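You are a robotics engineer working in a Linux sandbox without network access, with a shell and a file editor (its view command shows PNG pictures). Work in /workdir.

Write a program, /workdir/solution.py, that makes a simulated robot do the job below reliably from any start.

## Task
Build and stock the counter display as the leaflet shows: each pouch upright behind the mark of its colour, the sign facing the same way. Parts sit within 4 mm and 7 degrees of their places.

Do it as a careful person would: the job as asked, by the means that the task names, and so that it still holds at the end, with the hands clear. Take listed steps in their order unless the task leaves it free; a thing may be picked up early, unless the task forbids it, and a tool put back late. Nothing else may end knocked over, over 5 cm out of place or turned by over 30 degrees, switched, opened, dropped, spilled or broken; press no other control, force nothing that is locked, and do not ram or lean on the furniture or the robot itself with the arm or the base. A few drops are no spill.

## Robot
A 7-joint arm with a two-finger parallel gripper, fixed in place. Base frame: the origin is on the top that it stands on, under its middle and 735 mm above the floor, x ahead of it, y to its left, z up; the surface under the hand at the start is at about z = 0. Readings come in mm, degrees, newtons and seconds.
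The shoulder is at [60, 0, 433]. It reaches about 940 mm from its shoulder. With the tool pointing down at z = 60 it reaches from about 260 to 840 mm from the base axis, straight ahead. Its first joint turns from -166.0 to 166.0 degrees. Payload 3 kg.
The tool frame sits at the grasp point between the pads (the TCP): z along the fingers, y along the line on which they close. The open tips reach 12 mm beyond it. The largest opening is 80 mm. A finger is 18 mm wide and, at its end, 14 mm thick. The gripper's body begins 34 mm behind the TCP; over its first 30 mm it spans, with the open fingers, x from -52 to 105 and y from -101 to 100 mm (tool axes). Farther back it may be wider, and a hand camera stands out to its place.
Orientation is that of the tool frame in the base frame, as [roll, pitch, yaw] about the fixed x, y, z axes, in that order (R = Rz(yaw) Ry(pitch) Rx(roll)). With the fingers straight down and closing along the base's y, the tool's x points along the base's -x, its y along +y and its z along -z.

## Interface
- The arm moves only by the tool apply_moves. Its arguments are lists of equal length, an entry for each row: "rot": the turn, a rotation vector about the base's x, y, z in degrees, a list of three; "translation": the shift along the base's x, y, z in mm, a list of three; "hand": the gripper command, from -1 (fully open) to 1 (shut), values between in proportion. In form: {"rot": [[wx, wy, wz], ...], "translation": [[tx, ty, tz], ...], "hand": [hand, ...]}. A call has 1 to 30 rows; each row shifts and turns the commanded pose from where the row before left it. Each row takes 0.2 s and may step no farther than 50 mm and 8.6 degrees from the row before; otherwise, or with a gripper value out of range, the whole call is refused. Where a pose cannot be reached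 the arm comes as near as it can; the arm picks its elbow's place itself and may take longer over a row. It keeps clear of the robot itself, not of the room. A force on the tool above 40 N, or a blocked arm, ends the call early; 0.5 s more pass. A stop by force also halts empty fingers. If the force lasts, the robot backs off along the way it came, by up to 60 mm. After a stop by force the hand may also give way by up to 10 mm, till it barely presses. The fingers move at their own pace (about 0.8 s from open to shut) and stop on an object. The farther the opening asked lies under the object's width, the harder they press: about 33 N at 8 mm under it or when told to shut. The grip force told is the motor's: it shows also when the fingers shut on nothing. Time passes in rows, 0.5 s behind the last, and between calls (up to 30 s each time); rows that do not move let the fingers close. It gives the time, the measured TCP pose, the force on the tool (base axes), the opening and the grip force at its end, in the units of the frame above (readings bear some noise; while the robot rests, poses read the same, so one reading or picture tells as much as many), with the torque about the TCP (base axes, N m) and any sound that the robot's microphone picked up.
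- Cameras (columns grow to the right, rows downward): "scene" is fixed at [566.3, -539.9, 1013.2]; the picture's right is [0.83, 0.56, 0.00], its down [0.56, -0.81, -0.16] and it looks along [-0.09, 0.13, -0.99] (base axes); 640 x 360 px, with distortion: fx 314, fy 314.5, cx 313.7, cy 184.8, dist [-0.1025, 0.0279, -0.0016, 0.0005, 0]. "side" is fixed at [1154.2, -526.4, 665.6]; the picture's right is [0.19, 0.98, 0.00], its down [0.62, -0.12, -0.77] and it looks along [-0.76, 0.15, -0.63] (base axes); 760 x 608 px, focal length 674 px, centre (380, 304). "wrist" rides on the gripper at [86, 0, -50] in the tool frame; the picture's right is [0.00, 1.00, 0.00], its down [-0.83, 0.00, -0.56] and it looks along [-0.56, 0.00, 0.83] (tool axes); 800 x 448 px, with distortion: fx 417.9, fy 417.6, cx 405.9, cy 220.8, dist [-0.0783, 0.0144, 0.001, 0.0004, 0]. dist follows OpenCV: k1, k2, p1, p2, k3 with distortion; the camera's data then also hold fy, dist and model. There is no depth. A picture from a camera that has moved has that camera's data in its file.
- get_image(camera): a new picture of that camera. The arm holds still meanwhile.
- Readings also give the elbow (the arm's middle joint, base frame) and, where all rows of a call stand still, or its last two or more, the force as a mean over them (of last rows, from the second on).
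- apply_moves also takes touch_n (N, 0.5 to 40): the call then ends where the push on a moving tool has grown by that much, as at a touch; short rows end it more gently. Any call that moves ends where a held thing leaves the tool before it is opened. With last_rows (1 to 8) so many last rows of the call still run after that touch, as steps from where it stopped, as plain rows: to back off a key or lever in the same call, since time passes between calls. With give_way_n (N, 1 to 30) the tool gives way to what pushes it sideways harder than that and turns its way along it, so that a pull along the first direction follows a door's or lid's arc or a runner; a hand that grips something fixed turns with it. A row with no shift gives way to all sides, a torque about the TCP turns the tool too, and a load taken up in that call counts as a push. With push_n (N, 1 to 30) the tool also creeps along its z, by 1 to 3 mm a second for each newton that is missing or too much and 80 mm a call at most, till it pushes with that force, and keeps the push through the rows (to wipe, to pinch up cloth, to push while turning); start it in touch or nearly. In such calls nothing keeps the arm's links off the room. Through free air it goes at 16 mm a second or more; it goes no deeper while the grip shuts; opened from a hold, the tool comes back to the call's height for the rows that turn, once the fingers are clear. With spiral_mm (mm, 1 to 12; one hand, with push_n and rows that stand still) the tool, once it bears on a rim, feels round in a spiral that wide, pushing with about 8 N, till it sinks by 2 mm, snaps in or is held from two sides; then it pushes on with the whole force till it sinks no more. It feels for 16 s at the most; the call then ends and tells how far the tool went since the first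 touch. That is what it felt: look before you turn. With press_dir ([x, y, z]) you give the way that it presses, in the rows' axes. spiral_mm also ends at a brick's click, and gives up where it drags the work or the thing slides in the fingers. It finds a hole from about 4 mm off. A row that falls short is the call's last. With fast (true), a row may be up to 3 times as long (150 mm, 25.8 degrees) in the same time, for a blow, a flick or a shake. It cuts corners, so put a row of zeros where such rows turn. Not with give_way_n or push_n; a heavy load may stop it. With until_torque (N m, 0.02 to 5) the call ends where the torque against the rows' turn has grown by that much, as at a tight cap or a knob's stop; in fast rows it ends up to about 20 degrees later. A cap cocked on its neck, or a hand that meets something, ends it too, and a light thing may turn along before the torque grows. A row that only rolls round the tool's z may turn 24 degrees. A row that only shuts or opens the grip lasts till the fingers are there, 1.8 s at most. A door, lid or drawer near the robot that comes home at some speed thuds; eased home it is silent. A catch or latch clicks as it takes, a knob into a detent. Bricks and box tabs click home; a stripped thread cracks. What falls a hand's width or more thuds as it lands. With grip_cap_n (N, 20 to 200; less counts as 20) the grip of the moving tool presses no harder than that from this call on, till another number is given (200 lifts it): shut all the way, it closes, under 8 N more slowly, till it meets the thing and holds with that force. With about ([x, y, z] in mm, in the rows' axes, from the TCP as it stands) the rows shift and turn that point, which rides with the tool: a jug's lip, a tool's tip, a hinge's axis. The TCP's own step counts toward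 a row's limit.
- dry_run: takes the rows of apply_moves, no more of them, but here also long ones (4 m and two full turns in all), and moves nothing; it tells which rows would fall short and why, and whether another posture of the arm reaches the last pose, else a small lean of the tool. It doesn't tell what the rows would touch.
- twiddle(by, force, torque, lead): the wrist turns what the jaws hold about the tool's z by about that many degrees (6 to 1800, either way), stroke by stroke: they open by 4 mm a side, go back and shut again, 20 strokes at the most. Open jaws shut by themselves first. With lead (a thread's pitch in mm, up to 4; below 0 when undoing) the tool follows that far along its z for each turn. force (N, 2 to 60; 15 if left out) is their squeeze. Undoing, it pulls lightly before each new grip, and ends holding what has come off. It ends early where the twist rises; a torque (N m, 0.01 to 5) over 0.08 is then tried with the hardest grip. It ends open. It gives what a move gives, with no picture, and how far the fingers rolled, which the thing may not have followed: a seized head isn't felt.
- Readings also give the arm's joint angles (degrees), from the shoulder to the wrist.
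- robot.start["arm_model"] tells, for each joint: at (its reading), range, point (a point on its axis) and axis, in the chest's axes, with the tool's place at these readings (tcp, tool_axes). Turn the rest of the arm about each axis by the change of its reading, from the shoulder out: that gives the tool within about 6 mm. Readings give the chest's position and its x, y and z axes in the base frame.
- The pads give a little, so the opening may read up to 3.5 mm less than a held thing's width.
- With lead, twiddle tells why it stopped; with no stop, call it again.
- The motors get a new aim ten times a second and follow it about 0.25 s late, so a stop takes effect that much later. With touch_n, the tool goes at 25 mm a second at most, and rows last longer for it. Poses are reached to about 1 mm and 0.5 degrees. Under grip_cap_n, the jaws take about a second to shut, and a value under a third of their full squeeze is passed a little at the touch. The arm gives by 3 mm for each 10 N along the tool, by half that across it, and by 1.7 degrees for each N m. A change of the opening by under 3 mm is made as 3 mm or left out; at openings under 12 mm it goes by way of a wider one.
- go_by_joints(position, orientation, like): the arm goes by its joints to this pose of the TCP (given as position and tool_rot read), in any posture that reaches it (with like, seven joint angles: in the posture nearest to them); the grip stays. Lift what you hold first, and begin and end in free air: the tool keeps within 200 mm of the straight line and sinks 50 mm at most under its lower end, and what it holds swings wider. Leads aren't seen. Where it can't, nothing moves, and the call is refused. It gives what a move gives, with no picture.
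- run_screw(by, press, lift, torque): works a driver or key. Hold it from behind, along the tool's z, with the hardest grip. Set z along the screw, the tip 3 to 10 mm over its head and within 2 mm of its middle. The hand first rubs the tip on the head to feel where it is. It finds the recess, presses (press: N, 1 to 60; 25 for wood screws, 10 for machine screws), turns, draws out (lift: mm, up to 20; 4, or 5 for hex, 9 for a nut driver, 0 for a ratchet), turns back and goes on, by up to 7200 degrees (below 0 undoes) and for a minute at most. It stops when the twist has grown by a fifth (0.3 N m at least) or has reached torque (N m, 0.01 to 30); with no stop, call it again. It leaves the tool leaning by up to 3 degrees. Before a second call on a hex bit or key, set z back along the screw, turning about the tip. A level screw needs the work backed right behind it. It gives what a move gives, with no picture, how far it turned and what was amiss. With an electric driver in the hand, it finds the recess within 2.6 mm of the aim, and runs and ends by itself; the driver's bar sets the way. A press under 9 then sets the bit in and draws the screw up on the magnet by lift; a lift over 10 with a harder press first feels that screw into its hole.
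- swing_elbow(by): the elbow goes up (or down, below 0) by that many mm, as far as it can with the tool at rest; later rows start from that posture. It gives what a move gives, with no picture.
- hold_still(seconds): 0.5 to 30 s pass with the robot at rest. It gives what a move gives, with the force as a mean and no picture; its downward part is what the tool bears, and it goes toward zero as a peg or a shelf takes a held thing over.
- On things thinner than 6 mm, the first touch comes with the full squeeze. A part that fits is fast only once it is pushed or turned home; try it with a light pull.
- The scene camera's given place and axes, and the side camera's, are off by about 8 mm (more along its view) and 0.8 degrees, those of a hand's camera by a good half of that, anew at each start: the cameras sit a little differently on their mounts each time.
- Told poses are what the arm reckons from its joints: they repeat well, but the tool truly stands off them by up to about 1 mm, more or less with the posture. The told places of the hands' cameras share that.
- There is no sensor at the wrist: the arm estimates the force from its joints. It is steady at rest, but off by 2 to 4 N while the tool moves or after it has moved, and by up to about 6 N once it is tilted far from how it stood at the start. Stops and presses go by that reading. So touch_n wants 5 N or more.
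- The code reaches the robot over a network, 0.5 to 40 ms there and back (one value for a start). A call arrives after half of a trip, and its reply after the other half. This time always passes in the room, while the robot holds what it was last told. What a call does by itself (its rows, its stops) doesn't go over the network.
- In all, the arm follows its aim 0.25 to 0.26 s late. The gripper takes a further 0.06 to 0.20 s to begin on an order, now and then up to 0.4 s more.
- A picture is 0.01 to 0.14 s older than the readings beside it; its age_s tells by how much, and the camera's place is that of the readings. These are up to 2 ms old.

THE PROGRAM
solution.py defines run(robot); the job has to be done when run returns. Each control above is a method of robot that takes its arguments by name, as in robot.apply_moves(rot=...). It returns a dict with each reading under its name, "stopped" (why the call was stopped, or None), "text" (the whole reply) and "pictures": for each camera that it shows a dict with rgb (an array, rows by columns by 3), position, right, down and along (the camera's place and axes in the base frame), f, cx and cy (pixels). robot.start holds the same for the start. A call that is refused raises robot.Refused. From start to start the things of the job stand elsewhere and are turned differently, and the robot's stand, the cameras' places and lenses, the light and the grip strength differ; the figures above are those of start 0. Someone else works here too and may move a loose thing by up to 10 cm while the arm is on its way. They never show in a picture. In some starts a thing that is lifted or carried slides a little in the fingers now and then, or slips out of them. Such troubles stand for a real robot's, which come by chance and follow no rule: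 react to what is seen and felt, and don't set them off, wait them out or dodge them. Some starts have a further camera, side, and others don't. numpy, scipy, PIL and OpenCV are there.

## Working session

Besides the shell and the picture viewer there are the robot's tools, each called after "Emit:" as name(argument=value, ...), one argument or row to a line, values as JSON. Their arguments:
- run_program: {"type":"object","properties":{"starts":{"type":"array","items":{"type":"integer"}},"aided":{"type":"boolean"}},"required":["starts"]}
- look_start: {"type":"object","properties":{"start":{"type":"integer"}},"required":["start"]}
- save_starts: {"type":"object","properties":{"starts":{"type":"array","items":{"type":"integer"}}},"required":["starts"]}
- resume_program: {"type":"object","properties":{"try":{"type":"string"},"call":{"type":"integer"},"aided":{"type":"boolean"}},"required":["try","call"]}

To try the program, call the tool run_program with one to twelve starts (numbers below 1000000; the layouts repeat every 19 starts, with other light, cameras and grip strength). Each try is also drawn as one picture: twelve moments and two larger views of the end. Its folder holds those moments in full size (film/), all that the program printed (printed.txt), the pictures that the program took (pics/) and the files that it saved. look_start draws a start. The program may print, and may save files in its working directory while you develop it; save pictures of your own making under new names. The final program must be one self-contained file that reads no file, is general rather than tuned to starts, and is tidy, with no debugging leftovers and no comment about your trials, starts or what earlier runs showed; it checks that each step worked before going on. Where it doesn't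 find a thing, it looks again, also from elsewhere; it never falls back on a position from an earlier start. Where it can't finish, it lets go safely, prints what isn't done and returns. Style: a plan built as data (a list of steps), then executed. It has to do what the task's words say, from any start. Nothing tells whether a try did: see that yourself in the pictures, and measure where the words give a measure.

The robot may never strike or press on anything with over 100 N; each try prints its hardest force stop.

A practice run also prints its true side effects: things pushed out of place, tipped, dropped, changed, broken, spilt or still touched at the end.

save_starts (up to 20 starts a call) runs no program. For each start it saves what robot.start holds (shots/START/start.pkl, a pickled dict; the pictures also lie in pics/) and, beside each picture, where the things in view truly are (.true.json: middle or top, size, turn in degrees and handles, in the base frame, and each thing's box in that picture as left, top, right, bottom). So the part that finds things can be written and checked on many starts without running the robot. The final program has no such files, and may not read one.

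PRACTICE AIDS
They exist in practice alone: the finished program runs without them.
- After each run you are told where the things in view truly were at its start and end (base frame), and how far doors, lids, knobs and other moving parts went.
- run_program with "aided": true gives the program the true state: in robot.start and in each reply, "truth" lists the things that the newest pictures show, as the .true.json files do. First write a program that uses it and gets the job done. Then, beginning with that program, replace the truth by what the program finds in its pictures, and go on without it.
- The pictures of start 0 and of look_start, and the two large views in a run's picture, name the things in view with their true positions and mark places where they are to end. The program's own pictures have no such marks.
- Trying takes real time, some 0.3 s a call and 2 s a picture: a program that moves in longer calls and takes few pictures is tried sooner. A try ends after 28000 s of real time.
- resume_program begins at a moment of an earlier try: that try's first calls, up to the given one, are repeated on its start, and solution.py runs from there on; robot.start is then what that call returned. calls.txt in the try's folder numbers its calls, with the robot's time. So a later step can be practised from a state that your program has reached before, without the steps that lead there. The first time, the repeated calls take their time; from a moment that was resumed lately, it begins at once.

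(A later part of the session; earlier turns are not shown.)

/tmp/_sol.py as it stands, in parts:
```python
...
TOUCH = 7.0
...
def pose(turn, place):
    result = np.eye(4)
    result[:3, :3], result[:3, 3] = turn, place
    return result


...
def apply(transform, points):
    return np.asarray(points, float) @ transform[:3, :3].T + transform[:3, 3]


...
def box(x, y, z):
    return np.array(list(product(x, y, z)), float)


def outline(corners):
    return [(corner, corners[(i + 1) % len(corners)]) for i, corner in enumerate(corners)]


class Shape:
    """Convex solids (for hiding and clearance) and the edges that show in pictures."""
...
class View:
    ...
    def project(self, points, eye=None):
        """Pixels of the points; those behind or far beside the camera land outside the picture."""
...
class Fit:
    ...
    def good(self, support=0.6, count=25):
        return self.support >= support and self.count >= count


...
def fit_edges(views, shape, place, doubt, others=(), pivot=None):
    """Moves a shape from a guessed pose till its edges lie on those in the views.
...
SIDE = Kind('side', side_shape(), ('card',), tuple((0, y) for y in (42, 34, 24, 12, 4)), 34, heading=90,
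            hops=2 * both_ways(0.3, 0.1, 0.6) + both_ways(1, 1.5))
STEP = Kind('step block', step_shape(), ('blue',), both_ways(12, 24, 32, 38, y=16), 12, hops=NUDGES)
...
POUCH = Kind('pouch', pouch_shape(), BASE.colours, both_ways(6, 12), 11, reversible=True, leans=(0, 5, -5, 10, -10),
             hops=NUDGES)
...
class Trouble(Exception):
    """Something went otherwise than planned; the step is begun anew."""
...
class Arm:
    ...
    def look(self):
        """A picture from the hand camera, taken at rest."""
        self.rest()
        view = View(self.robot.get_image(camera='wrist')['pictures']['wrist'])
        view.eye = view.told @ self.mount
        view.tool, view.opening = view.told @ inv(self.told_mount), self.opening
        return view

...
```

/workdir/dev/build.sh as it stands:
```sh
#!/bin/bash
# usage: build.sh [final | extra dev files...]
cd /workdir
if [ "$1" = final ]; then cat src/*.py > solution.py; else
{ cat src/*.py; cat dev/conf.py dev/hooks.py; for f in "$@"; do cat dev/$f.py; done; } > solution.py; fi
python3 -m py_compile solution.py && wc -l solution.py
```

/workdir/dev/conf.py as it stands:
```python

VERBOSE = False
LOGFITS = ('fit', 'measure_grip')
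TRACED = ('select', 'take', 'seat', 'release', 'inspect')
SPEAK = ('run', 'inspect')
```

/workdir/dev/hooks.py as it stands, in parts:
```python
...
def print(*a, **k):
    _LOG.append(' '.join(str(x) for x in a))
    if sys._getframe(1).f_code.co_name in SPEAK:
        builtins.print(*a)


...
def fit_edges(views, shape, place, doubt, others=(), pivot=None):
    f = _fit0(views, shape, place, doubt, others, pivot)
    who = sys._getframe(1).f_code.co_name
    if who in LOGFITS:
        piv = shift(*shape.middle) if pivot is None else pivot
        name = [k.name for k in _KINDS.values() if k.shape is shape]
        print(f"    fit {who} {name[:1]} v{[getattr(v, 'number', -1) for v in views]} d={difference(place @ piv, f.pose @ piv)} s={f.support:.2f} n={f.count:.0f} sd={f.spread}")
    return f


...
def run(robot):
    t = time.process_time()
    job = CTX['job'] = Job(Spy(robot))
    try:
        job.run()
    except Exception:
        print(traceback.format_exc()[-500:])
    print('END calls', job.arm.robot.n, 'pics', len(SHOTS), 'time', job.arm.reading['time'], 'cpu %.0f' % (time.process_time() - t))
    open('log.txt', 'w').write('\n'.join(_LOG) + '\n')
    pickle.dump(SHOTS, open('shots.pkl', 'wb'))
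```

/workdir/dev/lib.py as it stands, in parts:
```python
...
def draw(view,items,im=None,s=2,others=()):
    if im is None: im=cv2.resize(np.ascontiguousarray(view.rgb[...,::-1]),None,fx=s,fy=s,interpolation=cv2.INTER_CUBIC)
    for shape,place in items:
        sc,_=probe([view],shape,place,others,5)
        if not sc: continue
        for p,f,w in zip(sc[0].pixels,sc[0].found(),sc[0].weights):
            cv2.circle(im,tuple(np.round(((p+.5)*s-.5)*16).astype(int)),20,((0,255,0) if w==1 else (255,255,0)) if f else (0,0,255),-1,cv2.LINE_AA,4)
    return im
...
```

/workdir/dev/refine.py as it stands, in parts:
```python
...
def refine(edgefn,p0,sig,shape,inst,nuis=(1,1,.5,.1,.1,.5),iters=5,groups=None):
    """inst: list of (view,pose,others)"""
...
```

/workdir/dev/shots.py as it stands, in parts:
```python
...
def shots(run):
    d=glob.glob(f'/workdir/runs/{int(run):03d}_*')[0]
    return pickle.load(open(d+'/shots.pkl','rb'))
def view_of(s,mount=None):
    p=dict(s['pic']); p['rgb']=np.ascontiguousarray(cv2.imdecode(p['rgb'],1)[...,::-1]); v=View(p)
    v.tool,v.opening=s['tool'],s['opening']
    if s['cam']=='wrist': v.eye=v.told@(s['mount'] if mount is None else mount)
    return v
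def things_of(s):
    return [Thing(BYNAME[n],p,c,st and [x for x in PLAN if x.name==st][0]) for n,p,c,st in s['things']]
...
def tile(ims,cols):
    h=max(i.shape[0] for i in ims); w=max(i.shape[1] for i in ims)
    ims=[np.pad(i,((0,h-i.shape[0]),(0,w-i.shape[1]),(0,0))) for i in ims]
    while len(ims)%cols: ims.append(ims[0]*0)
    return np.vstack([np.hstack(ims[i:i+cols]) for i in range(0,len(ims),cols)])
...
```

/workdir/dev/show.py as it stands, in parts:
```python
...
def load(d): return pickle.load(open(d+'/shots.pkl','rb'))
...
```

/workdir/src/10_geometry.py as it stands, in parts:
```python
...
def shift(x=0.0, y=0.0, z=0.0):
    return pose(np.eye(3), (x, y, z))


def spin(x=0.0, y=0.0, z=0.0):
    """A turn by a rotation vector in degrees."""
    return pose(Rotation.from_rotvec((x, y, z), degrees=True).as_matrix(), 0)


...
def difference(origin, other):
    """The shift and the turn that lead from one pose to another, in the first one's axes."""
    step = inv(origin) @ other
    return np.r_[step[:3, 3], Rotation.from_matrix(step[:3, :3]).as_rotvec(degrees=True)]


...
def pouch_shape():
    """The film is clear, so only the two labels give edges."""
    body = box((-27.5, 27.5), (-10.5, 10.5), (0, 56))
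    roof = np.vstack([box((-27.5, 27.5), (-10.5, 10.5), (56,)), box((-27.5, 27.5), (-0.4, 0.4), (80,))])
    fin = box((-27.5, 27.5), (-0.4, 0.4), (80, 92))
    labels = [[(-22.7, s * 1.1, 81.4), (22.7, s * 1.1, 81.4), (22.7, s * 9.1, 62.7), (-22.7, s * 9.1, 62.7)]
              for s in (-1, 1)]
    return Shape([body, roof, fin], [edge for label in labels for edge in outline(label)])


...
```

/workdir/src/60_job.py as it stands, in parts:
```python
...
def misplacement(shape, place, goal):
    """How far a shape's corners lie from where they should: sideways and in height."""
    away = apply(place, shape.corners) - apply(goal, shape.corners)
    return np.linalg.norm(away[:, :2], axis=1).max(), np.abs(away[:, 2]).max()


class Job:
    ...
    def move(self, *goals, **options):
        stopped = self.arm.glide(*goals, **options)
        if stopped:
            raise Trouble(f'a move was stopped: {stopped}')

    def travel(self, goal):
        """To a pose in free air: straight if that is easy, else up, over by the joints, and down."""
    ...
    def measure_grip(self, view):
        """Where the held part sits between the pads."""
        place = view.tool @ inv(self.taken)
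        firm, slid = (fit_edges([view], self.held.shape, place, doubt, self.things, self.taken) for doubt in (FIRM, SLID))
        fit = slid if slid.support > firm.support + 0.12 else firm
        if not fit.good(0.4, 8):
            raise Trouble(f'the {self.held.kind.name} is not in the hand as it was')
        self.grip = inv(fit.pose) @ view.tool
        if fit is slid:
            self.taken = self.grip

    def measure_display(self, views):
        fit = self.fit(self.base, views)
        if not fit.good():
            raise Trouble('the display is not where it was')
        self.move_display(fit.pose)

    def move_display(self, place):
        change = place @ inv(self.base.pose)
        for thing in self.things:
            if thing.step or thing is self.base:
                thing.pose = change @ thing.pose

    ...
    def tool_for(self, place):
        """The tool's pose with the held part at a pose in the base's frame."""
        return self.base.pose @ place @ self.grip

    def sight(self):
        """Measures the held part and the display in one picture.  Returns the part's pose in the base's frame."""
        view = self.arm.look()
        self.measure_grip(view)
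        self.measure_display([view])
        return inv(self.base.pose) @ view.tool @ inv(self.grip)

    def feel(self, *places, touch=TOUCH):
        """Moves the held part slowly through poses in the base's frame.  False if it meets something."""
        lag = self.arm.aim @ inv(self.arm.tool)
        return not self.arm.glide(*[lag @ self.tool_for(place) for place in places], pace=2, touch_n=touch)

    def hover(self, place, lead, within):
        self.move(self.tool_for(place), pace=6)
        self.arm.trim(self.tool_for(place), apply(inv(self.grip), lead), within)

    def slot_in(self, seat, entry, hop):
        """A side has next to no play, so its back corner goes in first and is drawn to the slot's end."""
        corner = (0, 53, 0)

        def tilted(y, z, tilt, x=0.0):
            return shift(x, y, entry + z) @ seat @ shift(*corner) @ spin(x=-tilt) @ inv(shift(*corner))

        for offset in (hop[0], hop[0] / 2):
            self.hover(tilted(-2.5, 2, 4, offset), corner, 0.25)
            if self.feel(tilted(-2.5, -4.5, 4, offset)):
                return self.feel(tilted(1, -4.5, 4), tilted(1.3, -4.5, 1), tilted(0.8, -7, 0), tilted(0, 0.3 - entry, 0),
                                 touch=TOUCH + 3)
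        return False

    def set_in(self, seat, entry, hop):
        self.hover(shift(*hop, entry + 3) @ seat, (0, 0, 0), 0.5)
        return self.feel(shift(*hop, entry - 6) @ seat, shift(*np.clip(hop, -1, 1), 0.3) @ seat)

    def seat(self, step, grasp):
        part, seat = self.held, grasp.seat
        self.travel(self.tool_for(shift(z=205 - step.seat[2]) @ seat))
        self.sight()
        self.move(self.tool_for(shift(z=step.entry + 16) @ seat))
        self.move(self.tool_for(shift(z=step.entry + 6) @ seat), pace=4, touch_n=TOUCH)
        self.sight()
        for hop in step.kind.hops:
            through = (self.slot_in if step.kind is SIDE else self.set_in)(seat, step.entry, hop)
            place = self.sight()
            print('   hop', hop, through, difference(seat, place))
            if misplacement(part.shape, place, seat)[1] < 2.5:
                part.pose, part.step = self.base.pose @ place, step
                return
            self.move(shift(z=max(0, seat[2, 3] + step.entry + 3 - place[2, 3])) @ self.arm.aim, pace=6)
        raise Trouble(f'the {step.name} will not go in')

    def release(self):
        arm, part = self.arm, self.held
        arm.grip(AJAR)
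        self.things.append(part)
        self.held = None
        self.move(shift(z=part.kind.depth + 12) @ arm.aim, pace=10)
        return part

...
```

View /tmp/v.png

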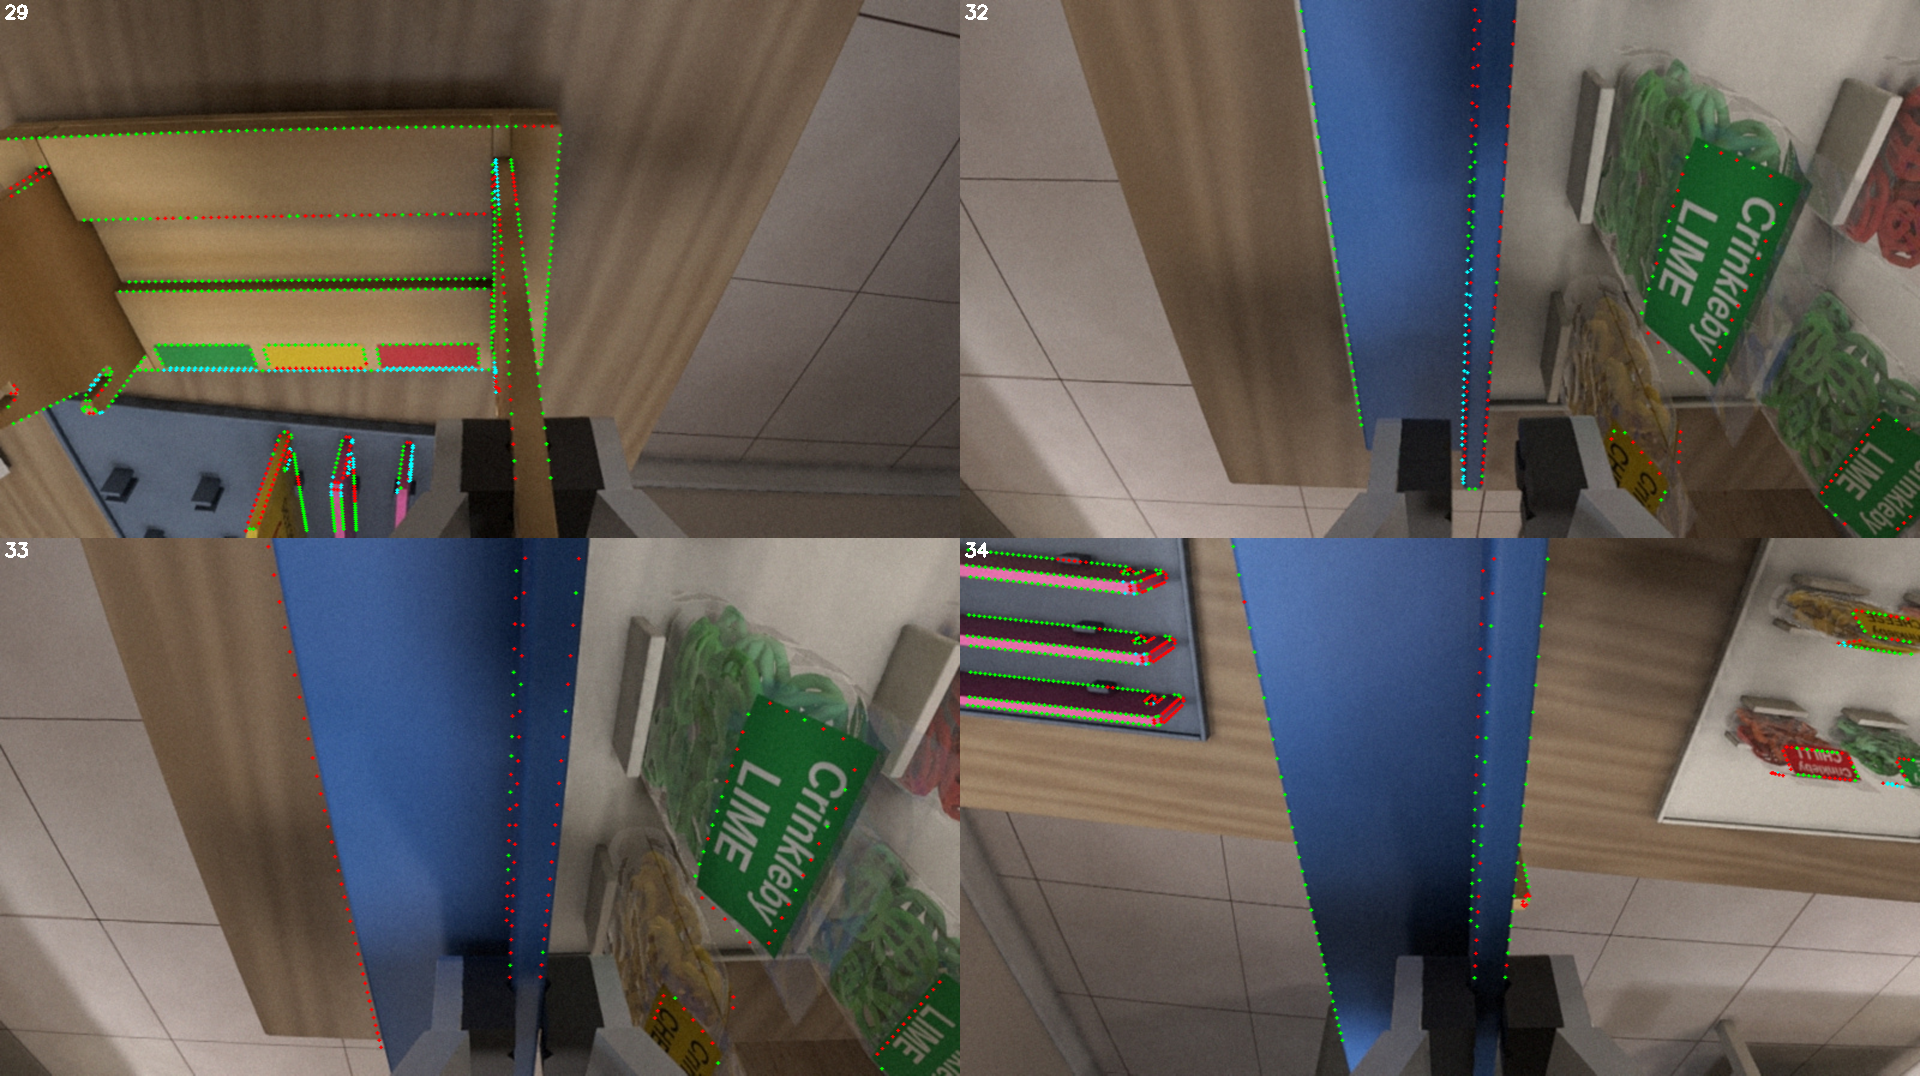

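```bash
cd /workdir; cat > /tmp/g.py <<'E'
import sys; sys.path.insert(0,'/workdir/dev')
from shots import *
S=shots(9); ims=[]
T=things_of(S[31])
for n in (13,14,15,31):
    v=view_of(S[n]); 
    for t in [t for t in T if t.kind is POUCH][:3]:
        c=v.project(apply(t.pose,[[0,0,60]]))[0]; d=np.linalg.norm(v.eye[:3,3]-t.middle); w=int(115*418/d)
        im=draw(v,[(t.shape,t.pose)],None,4,[o for o in T if o is not t])
        ims.append(cv2.resize(cv2.getRectSubPix(im,(4*w,4*w),tuple(map(float,4*c))),(450,450),interpolation=cv2.INTER_AREA))
cv2.imwrite('/tmp/v.png',np.clip(tile(ims,4)*1.2,0,255).astype(np.uint8))
E
python3 /tmp/g.py; cat dev/refine.py
```

```text
from lib import *
def refine(edgefn,p0,sig,shape,inst,nuis=(1,1,.5,.1,.1,.5),iters=5,groups=None):
    """inst: list of (view,pose,others)"""
    p=np.array(p0,float); poses=[i[1] for i in inst]
    E0=np.array(edgefn(p),float); ei=[];sh=[]
    for k,(a,b) in enumerate(E0):
        n=max(2,int(np.linalg.norm(b-a)/2.5)); ei+=[k]*n; sh+=list((np.arange(n)+1)/(n+1))
    ei=np.array(ei); sh=np.array(sh)[:,None]
    def pts(p): E=np.array(edgefn(p),float); return E[ei,0]+sh*(E[ei,1]-E[ei,0])
    S=types.SimpleNamespace(**shape.__dict__); S.hides=shape.hides
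    d=E0[ei,1]-E0[ei,0]; S.tangents=d/np.linalg.norm(d,axis=1)[:,None]; S.edge_numbers=ei
    S.points=pts(p); shown=[v.open_to(apply(pl,S.points),(shape,pl),o) for v,pl,o in inst]
    groups=groups or list(range(len(inst))); G=max(groups)+1
    x=np.zeros((G,6)); n=len(p)
    for it in range(iters*2):
        blur=max(.9,2.5-it*.3); S.points=pts(p); dP=[(pts(p+.01*e)-S.points) for e in np.eye(n)]
        H=np.diag(np.r_[np.array(sig,float)**-2,np.tile(np.array(nuis,float)**-2,G)]); g=-H@np.r_[p-p0,x.ravel()]; sup=[]
        for (v,pl,o),ch,k in zip(inst,shown,groups):
            if ch.sum()<5: continue
            P=pl@nudge(x[k]); s=Probes(v,S,P,ch,5); off,w=s.nearest(blur); w=w/(1+(off/(.5*blur))**2)**2/.25
            J=np.zeros((ch.sum(),len(H)))
            J[:,:n]=np.array([((v.project(apply(P,(S.points+q)[ch]))-s.pixels)*s.normals).sum(1)/.01 for q in dP]).T
            J[:,n+6*k:n+6*k+6]=s.slopes([(pl@nudge(x[k]+.01*e),None) for e in np.eye(6)])/.01
            H+=J.T*w@J; g+=J.T@(w*off); sup.append(s.weights@s.found()/s.weights.sum())
        dx=np.linalg.solve(H,g); p+=dx[:n]; x+=dx[n:].reshape(-1,6)
    print('support',np.mean(sup),'mean nuis',x.mean(0))
    return p,np.sqrt(np.diag(inv(H)))[:n]
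```

View /tmp/v.png

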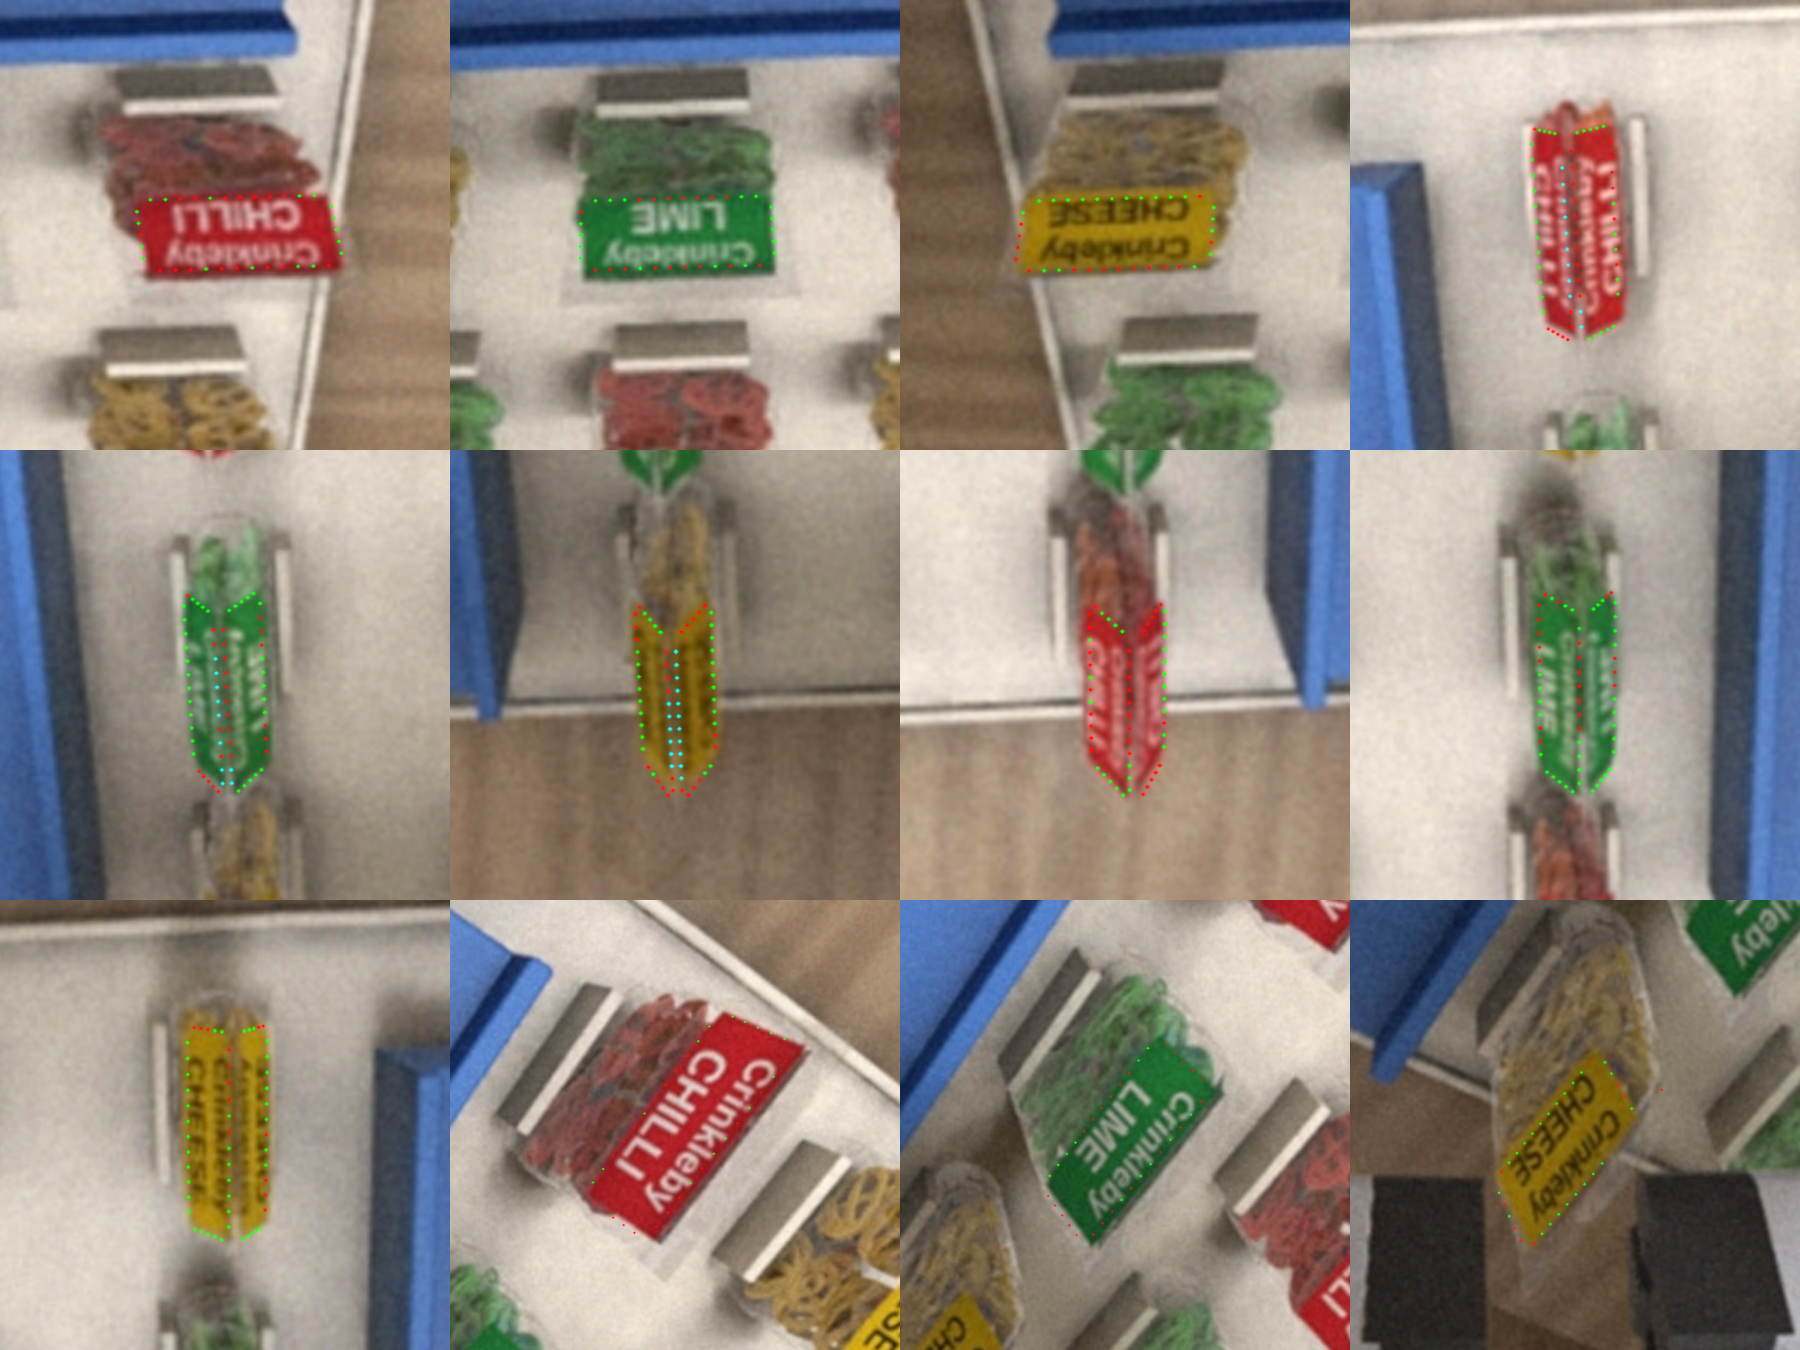

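```bash
cd /workdir; cat > /tmp/g.py <<'E'
import sys; sys.path.insert(0,'/workdir/dev')
from shots import *
from refine import refine
def edges(p):
    hw,yt,zt,ym,yb,zb=p; zm=(zt+zb)/2
    return [e for s in (-1,1) for e in outline([(-hw,s*yt,zt),(hw,s*yt,zt),(hw,s*ym,zm),(hw,s*yb,zb),(-hw,s*yb,zb),(-hw,s*ym,zm)])]
def mk(p):
    body=box((-27.5,27.5),(-10.5,10.5),(0,52)); roof=np.vstack([box((-27.5,27.5),(-10.5,10.5),(52,)),box((-27.5,27.5),(-p[4]+.6,p[4]-.6),(p[5],)),box((-27.5,27.5),(-.3,.3),(p[2]-.5,))])
    return Shape([body,roof],edges(p))
p0=[22.8,.9,83,6.2,9.9,62.3]
for run,ns in ((9,(13,14,15)),(9,(31,32,33)),(6,(13,14,15)),('8a',(13,14,15))):
    S=shots(run) if run!='8a' else pickle.load(open('/workdir/runs/008_start0/shots.pkl','rb'))
    T=things_of(S[16]); V=[view_of(S[n]) for n in ns]; inst=[];gr=[]
    sh=mk(p0)
    for k,t in enumerate([t for t in T if t.kind is POUCH]):
        o=[o for o in T if o is not t]; pl=t.pose.copy(); pl[2,3]=6
        f=fit_edges(V,sh,pl,(1.5,1.5,.3,.2,.2,1),o)
        inst+=[(v,f.pose,o) for v in V]; gr+=[k]*3
    print(run,ns,*refine(edges,p0,[2]*6,sh,inst,(1,1,.2,.2,.2,.5),groups=gr))
E
python3 /tmp/g.py
```

```text
support 0.782150785449454 mean nuis [-0.09 -0.1   0.    0.   -0.    0.02]
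9 (13, 14, 15) [22.4  -0.01 82.39  3.52  9.51 63.76] [0.12 0.11 0.21 0.39 0.05 0.21]
support 0.794411858301888 mean nuis [ 0.03  0.23 -0.   -0.01 -0.01 -0.07]
9 (31, 32, 33) [22.61  0.88 82.45  5.86 10.21 62.47] [0.08 0.02 0.22 0.27 0.14 0.24]
support 0.7956919271922795 mean nuis [-0.04 -0.1   0.    0.   -0.   -0.03]
6 (13, 14, 15) [22.44 -0.01 82.11  3.37  9.55 63.59] [0.12 0.11 0.22 0.4  0.05 0.21]
support 0.7473488213114075 mean nuis [ 0.14 -0.   -0.   -0.    0.01 -0.03]
8a (13, 14, 15) [22.5   0.7  81.6   4.12  9.69 63.45] [0.11 0.14 0.34 0.35 0.06 0.2 ]
```

```bash
cd /workdir; python3 - <<'E'
p='src/10_geometry.py'; s=open(p).read()
s=s.replace("[(-22.7, s * 1.1, 81.4), (22.7, s * 1.1, 81.4), (22.7, s * 9.1, 62.7), (-22.7, s * 9.1, 62.7)]","[(-22.6, s * 0.8, 82.4), (22.6, s * 0.8, 82.4), (22.6, s * 9.9, 62.9), (-22.6, s * 9.9, 62.9)]")
open(p,'w').write(s)
p='src/60_job.py'; s=open(p).read()
a=s.index('    def sight('); b=s.index('    def feel(')
s=s[:a]+'''    def sight(self, aside=False):
        """Measures the held part and the display in one picture.  Returns the part's pose in the base's frame."""
        view = self.arm.look()
        self.measure_grip(view)
        self.measure_display([view], needed=aside)
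        return inv(self.base.pose) @ view.tool @ inv(self.grip)

'''+s[b:]
a=s.index('    def measure_display('); b=s.index('    def move_display(')
s=s[:a]+'''    def measure_display(self, views, needed=True):
        fit = self.fit(self.base, views)
        if fit.good(0.6, 40):
            self.move_display(fit.pose)
        elif needed or fit.count > 80:
            raise Trouble('the display is not where it was')

'''+s[b:]
a=s.index('    def slot_in('); b=s.index('    def release(')
s=s[:a]+'''    def slot_in(self, seat, entry, hop):
        """A side has next to no play, so its back corner goes in first and is drawn to the slot's end."""
        corner = (0, 53, 0)

        def tilted(y, z, tilt, x=0.0):
            return shift(x, y, entry + z) @ seat @ shift(*corner) @ spin(x=-tilt) @ inv(shift(*corner))

        for offset in (hop[0], hop[0] / 2):
            self.hover(tilted(-2.5, 2, 4, offset), corner, 0.25)
            if self.feel(tilted(-2.5, -4.5, 4, offset)):
                self.feel(tilted(1, -4.5, 4), tilted(1.3, -4.5, 1), tilted(0.8, -7, 0), tilted(0.3, -entry - 2, 0),
                          touch=TOUCH + 2)
                return

    def set_in(self, step, seat, height, hop):
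        self.hover(shift(*hop, height) @ seat, (0, 0, 0), 0.5)
        end = shift(*np.clip(hop, -1, 1), 0.3 if step.kind is POUCH else -1.5) @ seat
        self.feel(*[shift(*hop, height - 10) @ seat] * (height > 14), end)

    def seat(self, step, grasp):
        part, seat = self.held, grasp.seat
        aside = shift(y=-85) if step.kind is STEP else np.eye(4)
        self.travel(self.tool_for(aside @ shift(z=205 - step.seat[2]) @ seat))
        self.sight(aside=True)
        self.move(self.tool_for(aside @ shift(z=step.entry + 16) @ seat))
        self.move(self.tool_for(aside @ shift(z=step.entry + 6) @ seat), pace=4, touch_n=TOUCH)
        self.sight()
        height = step.entry + 4
        for hop in step.kind.hops:
            if step.kind is SIDE:
                self.slot_in(seat, step.entry, hop)
            else:
                self.set_in(step, seat, height, hop)
            place = self.sight()
            print('   hop', hop, difference(seat, place))
            short = misplacement(part.shape, place, seat)[1]
            if short < 4:
                part.pose, part.step = self.base.pose @ place, step
                return
            height = step.entry + 3 if step.kind is SIDE else short + 4
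            self.move(shift(z=max(0, seat[2, 3] + height - place[2, 3])) @ self.arm.aim, pace=6)
        raise Trouble(f'the {step.name} will not go in')

'''+s[b:]
s=s.replace("            if not fit.good():\n                raise Trouble(f'the {thing.kind.name} is not where","            if not fit.good(0.4):\n                raise Trouble(f'the {thing.kind.name} is not where")
s=s.replace("if not fit.good(0.4, 8):","if not fit.good(0.0, 0):")
open(p,'w').write(s)
p='dev/hooks.py'; s=open(p).read()
s=s.replace("who = sys._getframe(1).f_code.co_name","who = sys._getframe(1).f_code.co_name.replace('<genexpr>', 'measure_grip')").replace("print(traceback.format_exc()[-500:])","print(traceback.format_exc()[-250:])")
open(p,'w').write(s)
E
dev/build.sh aided
```

```text
1178 solution.py
```

Emit:
run_program(
  starts=[4],
  aided=true,
)

```text
start 4: the program ran to its end; ended at 440 s after 322 calls; force stops 0; side effects: cd yellow0 is still touched; picture: runs/010_start4/film.png
truly, at the start (base frame, mm): display base middle [401.0, 373.0, 12.0], turned 98.0 degrees; display side middle [707.0, 257.0, 90.0], turned 180.0 degrees; display side middle [617.0, 257.0, 90.0], turned 180.0 degrees; blue step block middle [66.0, 490.0, 37.0], turned -178.0 degrees; pink rail middle [658.0, 470.0, 24.0], turned 180.0 degrees; pink rail middle [658.0, 430.0, 24.0], turned 180.0 degrees; pink rail middle [658.0, 390.0, 24.0], turned 180.0 degrees; yellow sign board middle [658.0, 350.0, 40.0], turned 180.0 degrees; chilli pouch middle [149.0, 430.0, 52.0], turned -178.0 degrees; lime pouch middle [69.0, 427.0, 52.0], turned -178.0 degrees; cheese pouch middle [-11.0, 424.0, 52.0], turned -178.0 degrees; cheese pouch middle [152.0, 350.0, 52.0],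 turned -178.0 degrees; chilli pouch middle [72.0, 347.0, 52.0], turned -178.0 degrees; lime pouch middle [-8.0, 344.0, 52.0], turned -178.0 degrees; pouch tray middle [70.0, 382.0, 13.0], turned -178.0 degrees
truly, at the end (base frame, mm): display base middle [400.0, 373.0, 12.0], turned 98.0 degrees; display side middle [387.0, 467.0, 94.0], turned 98.0 degrees; display side middle [413.0, 279.0, 94.0], turned 98.0 degrees; blue step block middle [392.0, 372.0, 47.0], turned 98.0 degrees; pink rail middle [439.0, 378.0, 48.0], turned 98.0 degrees; pink rail middle [407.0, 374.0, 88.0], turned 98.0 degrees; pink rail middle [376.0, 370.0, 123.0], turned 98.0 degrees; yellow sign board middle [658.0, 350.0, 40.0], turned 180.0 degrees; chilli pouch middle [149.0, 430.0, 52.0], turned -178.0 degrees; lime pouch middle [398.0, 318.0, 108.0], turned -82.0 degrees; cheese pouch middle [392.0, 368.0, 197.0], turned 98.0 degrees; cheese pouch middle [152.0, 350.0, 52.0], turned -178.0 degrees; chilli pouch middle [72.0, 347.0, 52.0], turned -178.0 degrees; lime pouch middle [-8.0, 344.0, 52.0], turned -178.0 degrees; display parts tray middle [658.0, 345.0, 13.0], turned 180.0 degrees; counter display leaflet middle [421.0, 40.0, 133.0], turned 178.0 degrees
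left side off by [ 1.  -0.1  0.  -0.1 -0.3 -0.6] 0.94 222
right side off by [ 0.6 -0.7  0.1  0.2 -0.1 -0.4] 0.85 265
step block off by [-0.   1.1  0.4  0.5  0.3  0. ] 0.94 252
front rail off by [-0.4  0.9  0.3  0.2  0.1 -0. ] 1.0 181
middle rail off by [ 0.4 -0.2  0.3 -1.   0.6  0.1] 0.98 185
back rail off by [-0.3  1.1  0.2 -0.1 -0.2 -0.1] 1.0 181
back left pouch off by [-1.8  2.   0.6  0.7 -0.2 -0. ] 0.63 54
 in move
    raise Trouble(f'a move was stopped: {stopped}')
<run_path>.Trouble: a move was stopped: stopped in row 3: the force on the tool changed by as much as was asked; the commanded pose now lies on the row's line, as far along as the tool got

END calls 322 pics 69 time 439.9 cpu 46
```

```bash
cd /workdir; grep -n "select step" -A200 runs/010_start4/log.txt | cut -d- -f2- | sed 's/ sd=.*//' | grep -v "^    fit fit \['base\|release\|inspect\| take" | cut -c1-150 | head -90; python3 dev/shots.py 10 2 1.2 1 60 61 62 63 64 68
```

```text
64:[132] t=173.8 select step block
    grasp [32.  16.  64.5] z [ 0.  0. -1.] x [-1.  0. -0.] lean 0 cost 3.5 at [ 65.1  489.97   6.28] seat [ 0.  8. 16.] cpu 2.0
    fit fit ['step block'] v[30] d=[-0.58 -0.1   0.3  -0.23 -0.1  -0.07] s=1.00 n=286
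    fit fit ['step block'] v[30, 31] d=[-0.01 -0.06  0.35 -0.01  0.13  0.06] s=0.95 n=400
    fit measure_grip ['step block'] v[32] d=[-0.    0.85 -0.21  0.16  0.03 -0.  ] s=0.74 n=94
    fit measure_grip ['step block'] v[32] d=[ 0.    0.85 -0.24  0.13  0.02 -0.01] s=0.73 n=95
[146] t=191.5 seat step block
    fit measure_grip ['step block'] v[33] d=[-0.    0.79 -0.1   0.17  0.13  0.02] s=0.78 n=96
    fit measure_grip ['step block'] v[33] d=[-0.01  0.82  0.04  0.33  0.17  0.03] s=0.82 n=95
    fit measure_grip ['step block'] v[34] d=[-0.    0.8  -0.12  0.2   0.13  0.02] s=0.76 n=96
    fit measure_grip ['step block'] v[34] d=[-0.01  0.82  0.06  0.37  0.18  0.05] s=0.74 n=95
    fit measure_grip ['step block'] v[35] d=[-0.    0.78 -0.42  0.48  0.36  0.01] s=0.74 n=95
    fit measure_grip ['step block'] v[35] d=[-0.01  0.75 -0.5   0.36  0.39  0.02] s=0.74 n=96
   hop (0, 0) [ 1.26  0.2   0.31 -0.26  0.14 -0.06]
    fit fit ['step block'] v[36] d=[0.12 0.86 0.43 0.45 0.27 0.03] s=0.94 n=252
step block off by [-0.   1.1  0.4  0.5  0.3  0. ] 0.94 252
[167] t=229.2 select front rail
    grasp [ 0.    0.   25.14] z [-0.14  0.   -0.99] x [-0.99  0.    0.14] lean 0 cost 0.2 at [656.94 471.06   5.22] seat [  0. -40.  30.] cpu 6.1
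    fit fit ['rail'] v[37] d=[-0.03  1.11  0.23  0.46 -0.08 -0.06] s=0.93 n=214
    fit fit ['rail'] v[37, 38] d=[-0.09 -0.28  1.25  0.15  0.11  0.03] s=0.93 n=339
    fit measure_grip ['rail'] v[39] d=[ 0.02  0.75 -0.18 -0.09  0.1  -0.  ] s=0.94 n=65
    fit measure_grip ['rail'] v[39] d=[ 0.01  0.72 -0.37 -0.14  0.19 -0.01] s=0.91 n=65
[182] t=252.2 seat front rail
    fit measure_grip ['rail'] v[40] d=[-0.05  0.78  0.31  0.09 -0.08  0.05] s=0.89 n=66
    fit measure_grip ['rail'] v[40] d=[-0.03  0.87  1.03  0.15  0.33  0.02] s=0.89 n=66
    fit measure_grip ['rail'] v[41] d=[-0.03  0.74  0.23  0.07 -0.14  0.07] s=0.95 n=65
    fit measure_grip ['rail'] v[41] d=[-0.02  0.71 -0.01  0.05 -0.48  0.13] s=0.97 n=65
  [193] apply_moves t=270.2 p=[439.6, 379.9, 55.8] F=[2.5, 0.8, 2.5] o=5.5 j=[46, 42, -1, 120, -15, 24, -39] stop=stopped in row 22: the force on the 
    fit measure_grip ['rail'] v[42] d=[ 0.01  0.72 -0.04  0.07 -0.08  0.03] s=0.97 n=65
    fit measure_grip ['rail'] v[42] d=[ 0.    0.63 -0.61  0.   -0.76  0.14] s=0.97 n=65
   hop (0, 0) [ 2.22  0.9   0.04 -0.14 -0.31 -0.09]
    fit fit ['rail'] v[43] d=[-0.33  0.85  0.27  0.17  0.11 -0.01] s=1.00 n=181
front rail off by [-0.4  0.9  0.3  0.2  0.1 -0. ] 1.0 181
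[200] t=276.9 select middle rail
    grasp [ 0.  0. 39.] z [ 0.  0. -1.] x [-1.  0. -0.] lean 0 cost 3.8 at [656.77 430.75   5.49] seat [ 0. -8. 70.] cpu 4.3
    fit fit ['rail'] v[44] d=[ 0.11  0.67  0.21  0.37 -0.06 -0.05] s=0.95 n=212
    fit fit ['rail'] v[44, 45] d=[-0.    0.07 -0.21 -0.03 -0.    0.02] s=0.94 n=359
    fit measure_grip ['rail'] v[46] d=[-0.    0.83 -0.51  0.07  0.23 -0.01] s=0.99 n=68
    fit measure_grip ['rail'] v[46] d=[ 0.01  0.81 -0.53  0.05  0.52 -0.03] s=0.99 n=67
[215] t=297.6 seat middle rail
    fit measure_grip ['rail'] v[47] d=[-0.    0.81 -0.34  0.12  0.24 -0.02] s=0.91 n=68
    fit measure_grip ['rail'] v[47] d=[ 0.01  0.82 -0.09  0.09  0.76 -0.08] s=0.90 n=68
    fit measure_grip ['rail'] v[48] d=[-0.    0.79 -0.25  0.21  0.19  0.07] s=0.90 n=68
    fit measure_grip ['rail'] v[48] d=[ 0.    0.8  -0.05  0.14  0.76 -0.03] s=0.88 n=69
  [226] apply_moves t=315.2 p=[408.7, 375.8, 108.9] F=[1.9, 1.8, 2.1] o=4.9 j=[45, 31, 2, 132, -1, 17, -50] stop=stopped in row 22: the force on the t
    fit measure_grip ['rail'] v[49] d=[-0.    0.82 -0.46  0.2   0.24  0.05] s=0.96 n=68
    fit measure_grip ['rail'] v[49] d=[ 0.01  0.72 -0.96  0.05  0.55 -0.03] s=0.97 n=69
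   hop (0, 0) [ 1.86  0.41  0.24  0.15 -0.23  0.02]
    fit fit ['rail'] v[50] d=[ 0.56  0.08  0.29 -1.03  0.58  0.14] s=0.98 n=185
middle rail off by [ 0.4 -0.2  0.3 -1.   0.6  0.1] 0.98 185
[233] t=321.8 select back rail
    grasp [ 0.  0. 39.] z [ 0.  0. -1.] x [-1.  0. -0.] lean 0 cost 4.4 at [656.65 390.54   5.27] seat [  0.   24.  105.2] cpu 2.6
    fit fit ['rail'] v[51] d=[ 0.07  0.58  0.23  0.22 -0.07 -0.08] s=0.94 n=214
    fit fit ['rail'] v[51, 52] d=[ 0.19 -0.34  1.52  0.1   0.14  0.04] s=0.90 n=351
    fit measure_grip ['rail'] v[53] d=[-0.    0.67  0.6  -0.93 -0.18  0.01] s=0.99 n=70
    fit measure_grip ['rail'] v[53] d=[ 0.    0.74  1.17 -0.9   0.06 -0.01] s=0.99 n=71
[247] t=340.8 seat back rail
    fit measure_grip ['rail'] v[54] d=[-0.    0.65  0.53 -0.66 -0.15 -0.03] s=0.96 n=68
    fit measure_grip ['rail'] v[54] d=[ 0.05  0.79  2.   -0.56  1.96 -0.13] s=0.96 n=71
    fit measure_grip ['rail'] v[55] d=[-0.    0.7   0.59 -0.51 -0.22 -0.03] s=0.93 n=68
    fit measure_grip ['rail'] v[55] d=[ 0.01  0.78  1.34 -0.45  0.09 -0.03] s=0.96 n=67
    fit measure_grip ['rail'] v[56] d=[-0.    0.67  0.53 -0.34 -0.24 -0.  ] s=0.97 n=68
    fit measure_grip ['rail'] v[56] d=[-0.01  0.69  0.68 -0.3  -0.58  0.04] s=0.94 n=70
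   hop (0, 0) [ 2.68  0.73  0.67 -0.03 -0.15 -0.06]
    fit fit ['rail'] v[57] d=[-0.33  1.17  0.19 -0.1  -0.19 -0.15] s=1.00 n=181
back rail off by [-0.3  1.1  0.2 -0.1 -0.2 -0.1] 1.0 181
[265] t=365.9 select back left pouch
    grasp [ 0.  0. 93.] z [-0.  0. -1.] x [ 1. -0. -0.] lean 0 cost 2.8 at [ 68.04 426.52   6.14] seat [-59.1   9.   64. ] cpu 2.0
    fit fit ['pouch'] v[58] d=[ 1.07 -0.81  0.07  0.01 -0.01 -0.56] s=0.71 n=52
    fit fit ['pouch'] v[58, 59] d=[ 0.83  0.12  0.29  0.01  0.01 -0.09] s=0.67 n=114
    fit measure_grip ['pouch'] v[60] d=[ 0.18  0.52  0.03 -0.15 -0.04 -0.12] s=0.84 n=31
    fit measure_grip ['pouch'] v[60] d=[ 0.43  0.52 -0.15 -0.15 -2.12 -0.07] s=0.90 n=31
[279] t=383.2 seat back left pouch
    fit measure_grip ['pouch'] v[61] d=[ 0.03  0.48  0.17 -0.1  -0.02 -0.05] s=0.77 n=31
    fit measure_grip ['pouch'] v[61] d=[-0.8   0.52  1.08 -0.02  0.55  0.11] s=0.91 n=33
    fit measure_grip ['pouch'] v[62] d=[ 0.01  0.02 -0.09  0.13  0.02  0.09] s=0.90 n=31
    fit measure_grip ['pouch'] v[62] d=[ 0.1   0.03 -0.17  0.15  0.43  0.04] s=0.87 n=31
    fit measure_grip ['pouch'] v[63] d=[ 0.01  0.05 -0.02  0.04 -0.03 -0.06] s=0.90 n=31
    fit measure_grip ['pouch'] v[63] d=[ 0.98  0.02 -1.05 -0.06 -2.34 -0.14] s=0.94 n=31
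   hop (0, 0) [-2.63 -0.67 -0.34 -0.21  0.28 -0.07]
    fit fit ['pouch'] v[64] d=[-2.    1.5   0.56  0.66 -0.21 -0.02] s=0.63 n=54
back left pouch off by [-1.8  2.   0.6  0.7 -0.2 -0. ] 0.63 54
[301] t=414.0 select back middle pouch
    grasp [ 0.  0. 93.] z [ 0.  0. -1.] x [-1.  0. -0.] lean 0 cost 2.9 at [-12.68 423.21   6.59] seat [ 0.  9. 64.] cpu 1.9
    fit fit ['pouch'] v[65] d=[-1.9  -1.37 -0.17 -0.07 -0.02 -0.15] s=0.77 n=52
    fit fit ['pouch'] v[65, 66] d=[-0.29  0.04 -0.42 -0.15 -0.01 -0.05] s=0.76 n=112
    fit measure_grip ['pouch'] v[67] d=[-0.    0.46  0.23  0.03  0.    0.02] s=0.55 n=33
    fit measure_grip ['pouch'] v[67] d=[-3.58  0.49  0.5   0.08 -1.15 -0.03] s=0.79 n=28
[315] t=430.2 seat back middle pouch
    fit measure_grip ['pouch'] v[68] d=[-0.09  0.04 -0.02  0.03 -0.01  0.06] s=0.75 n=28
```

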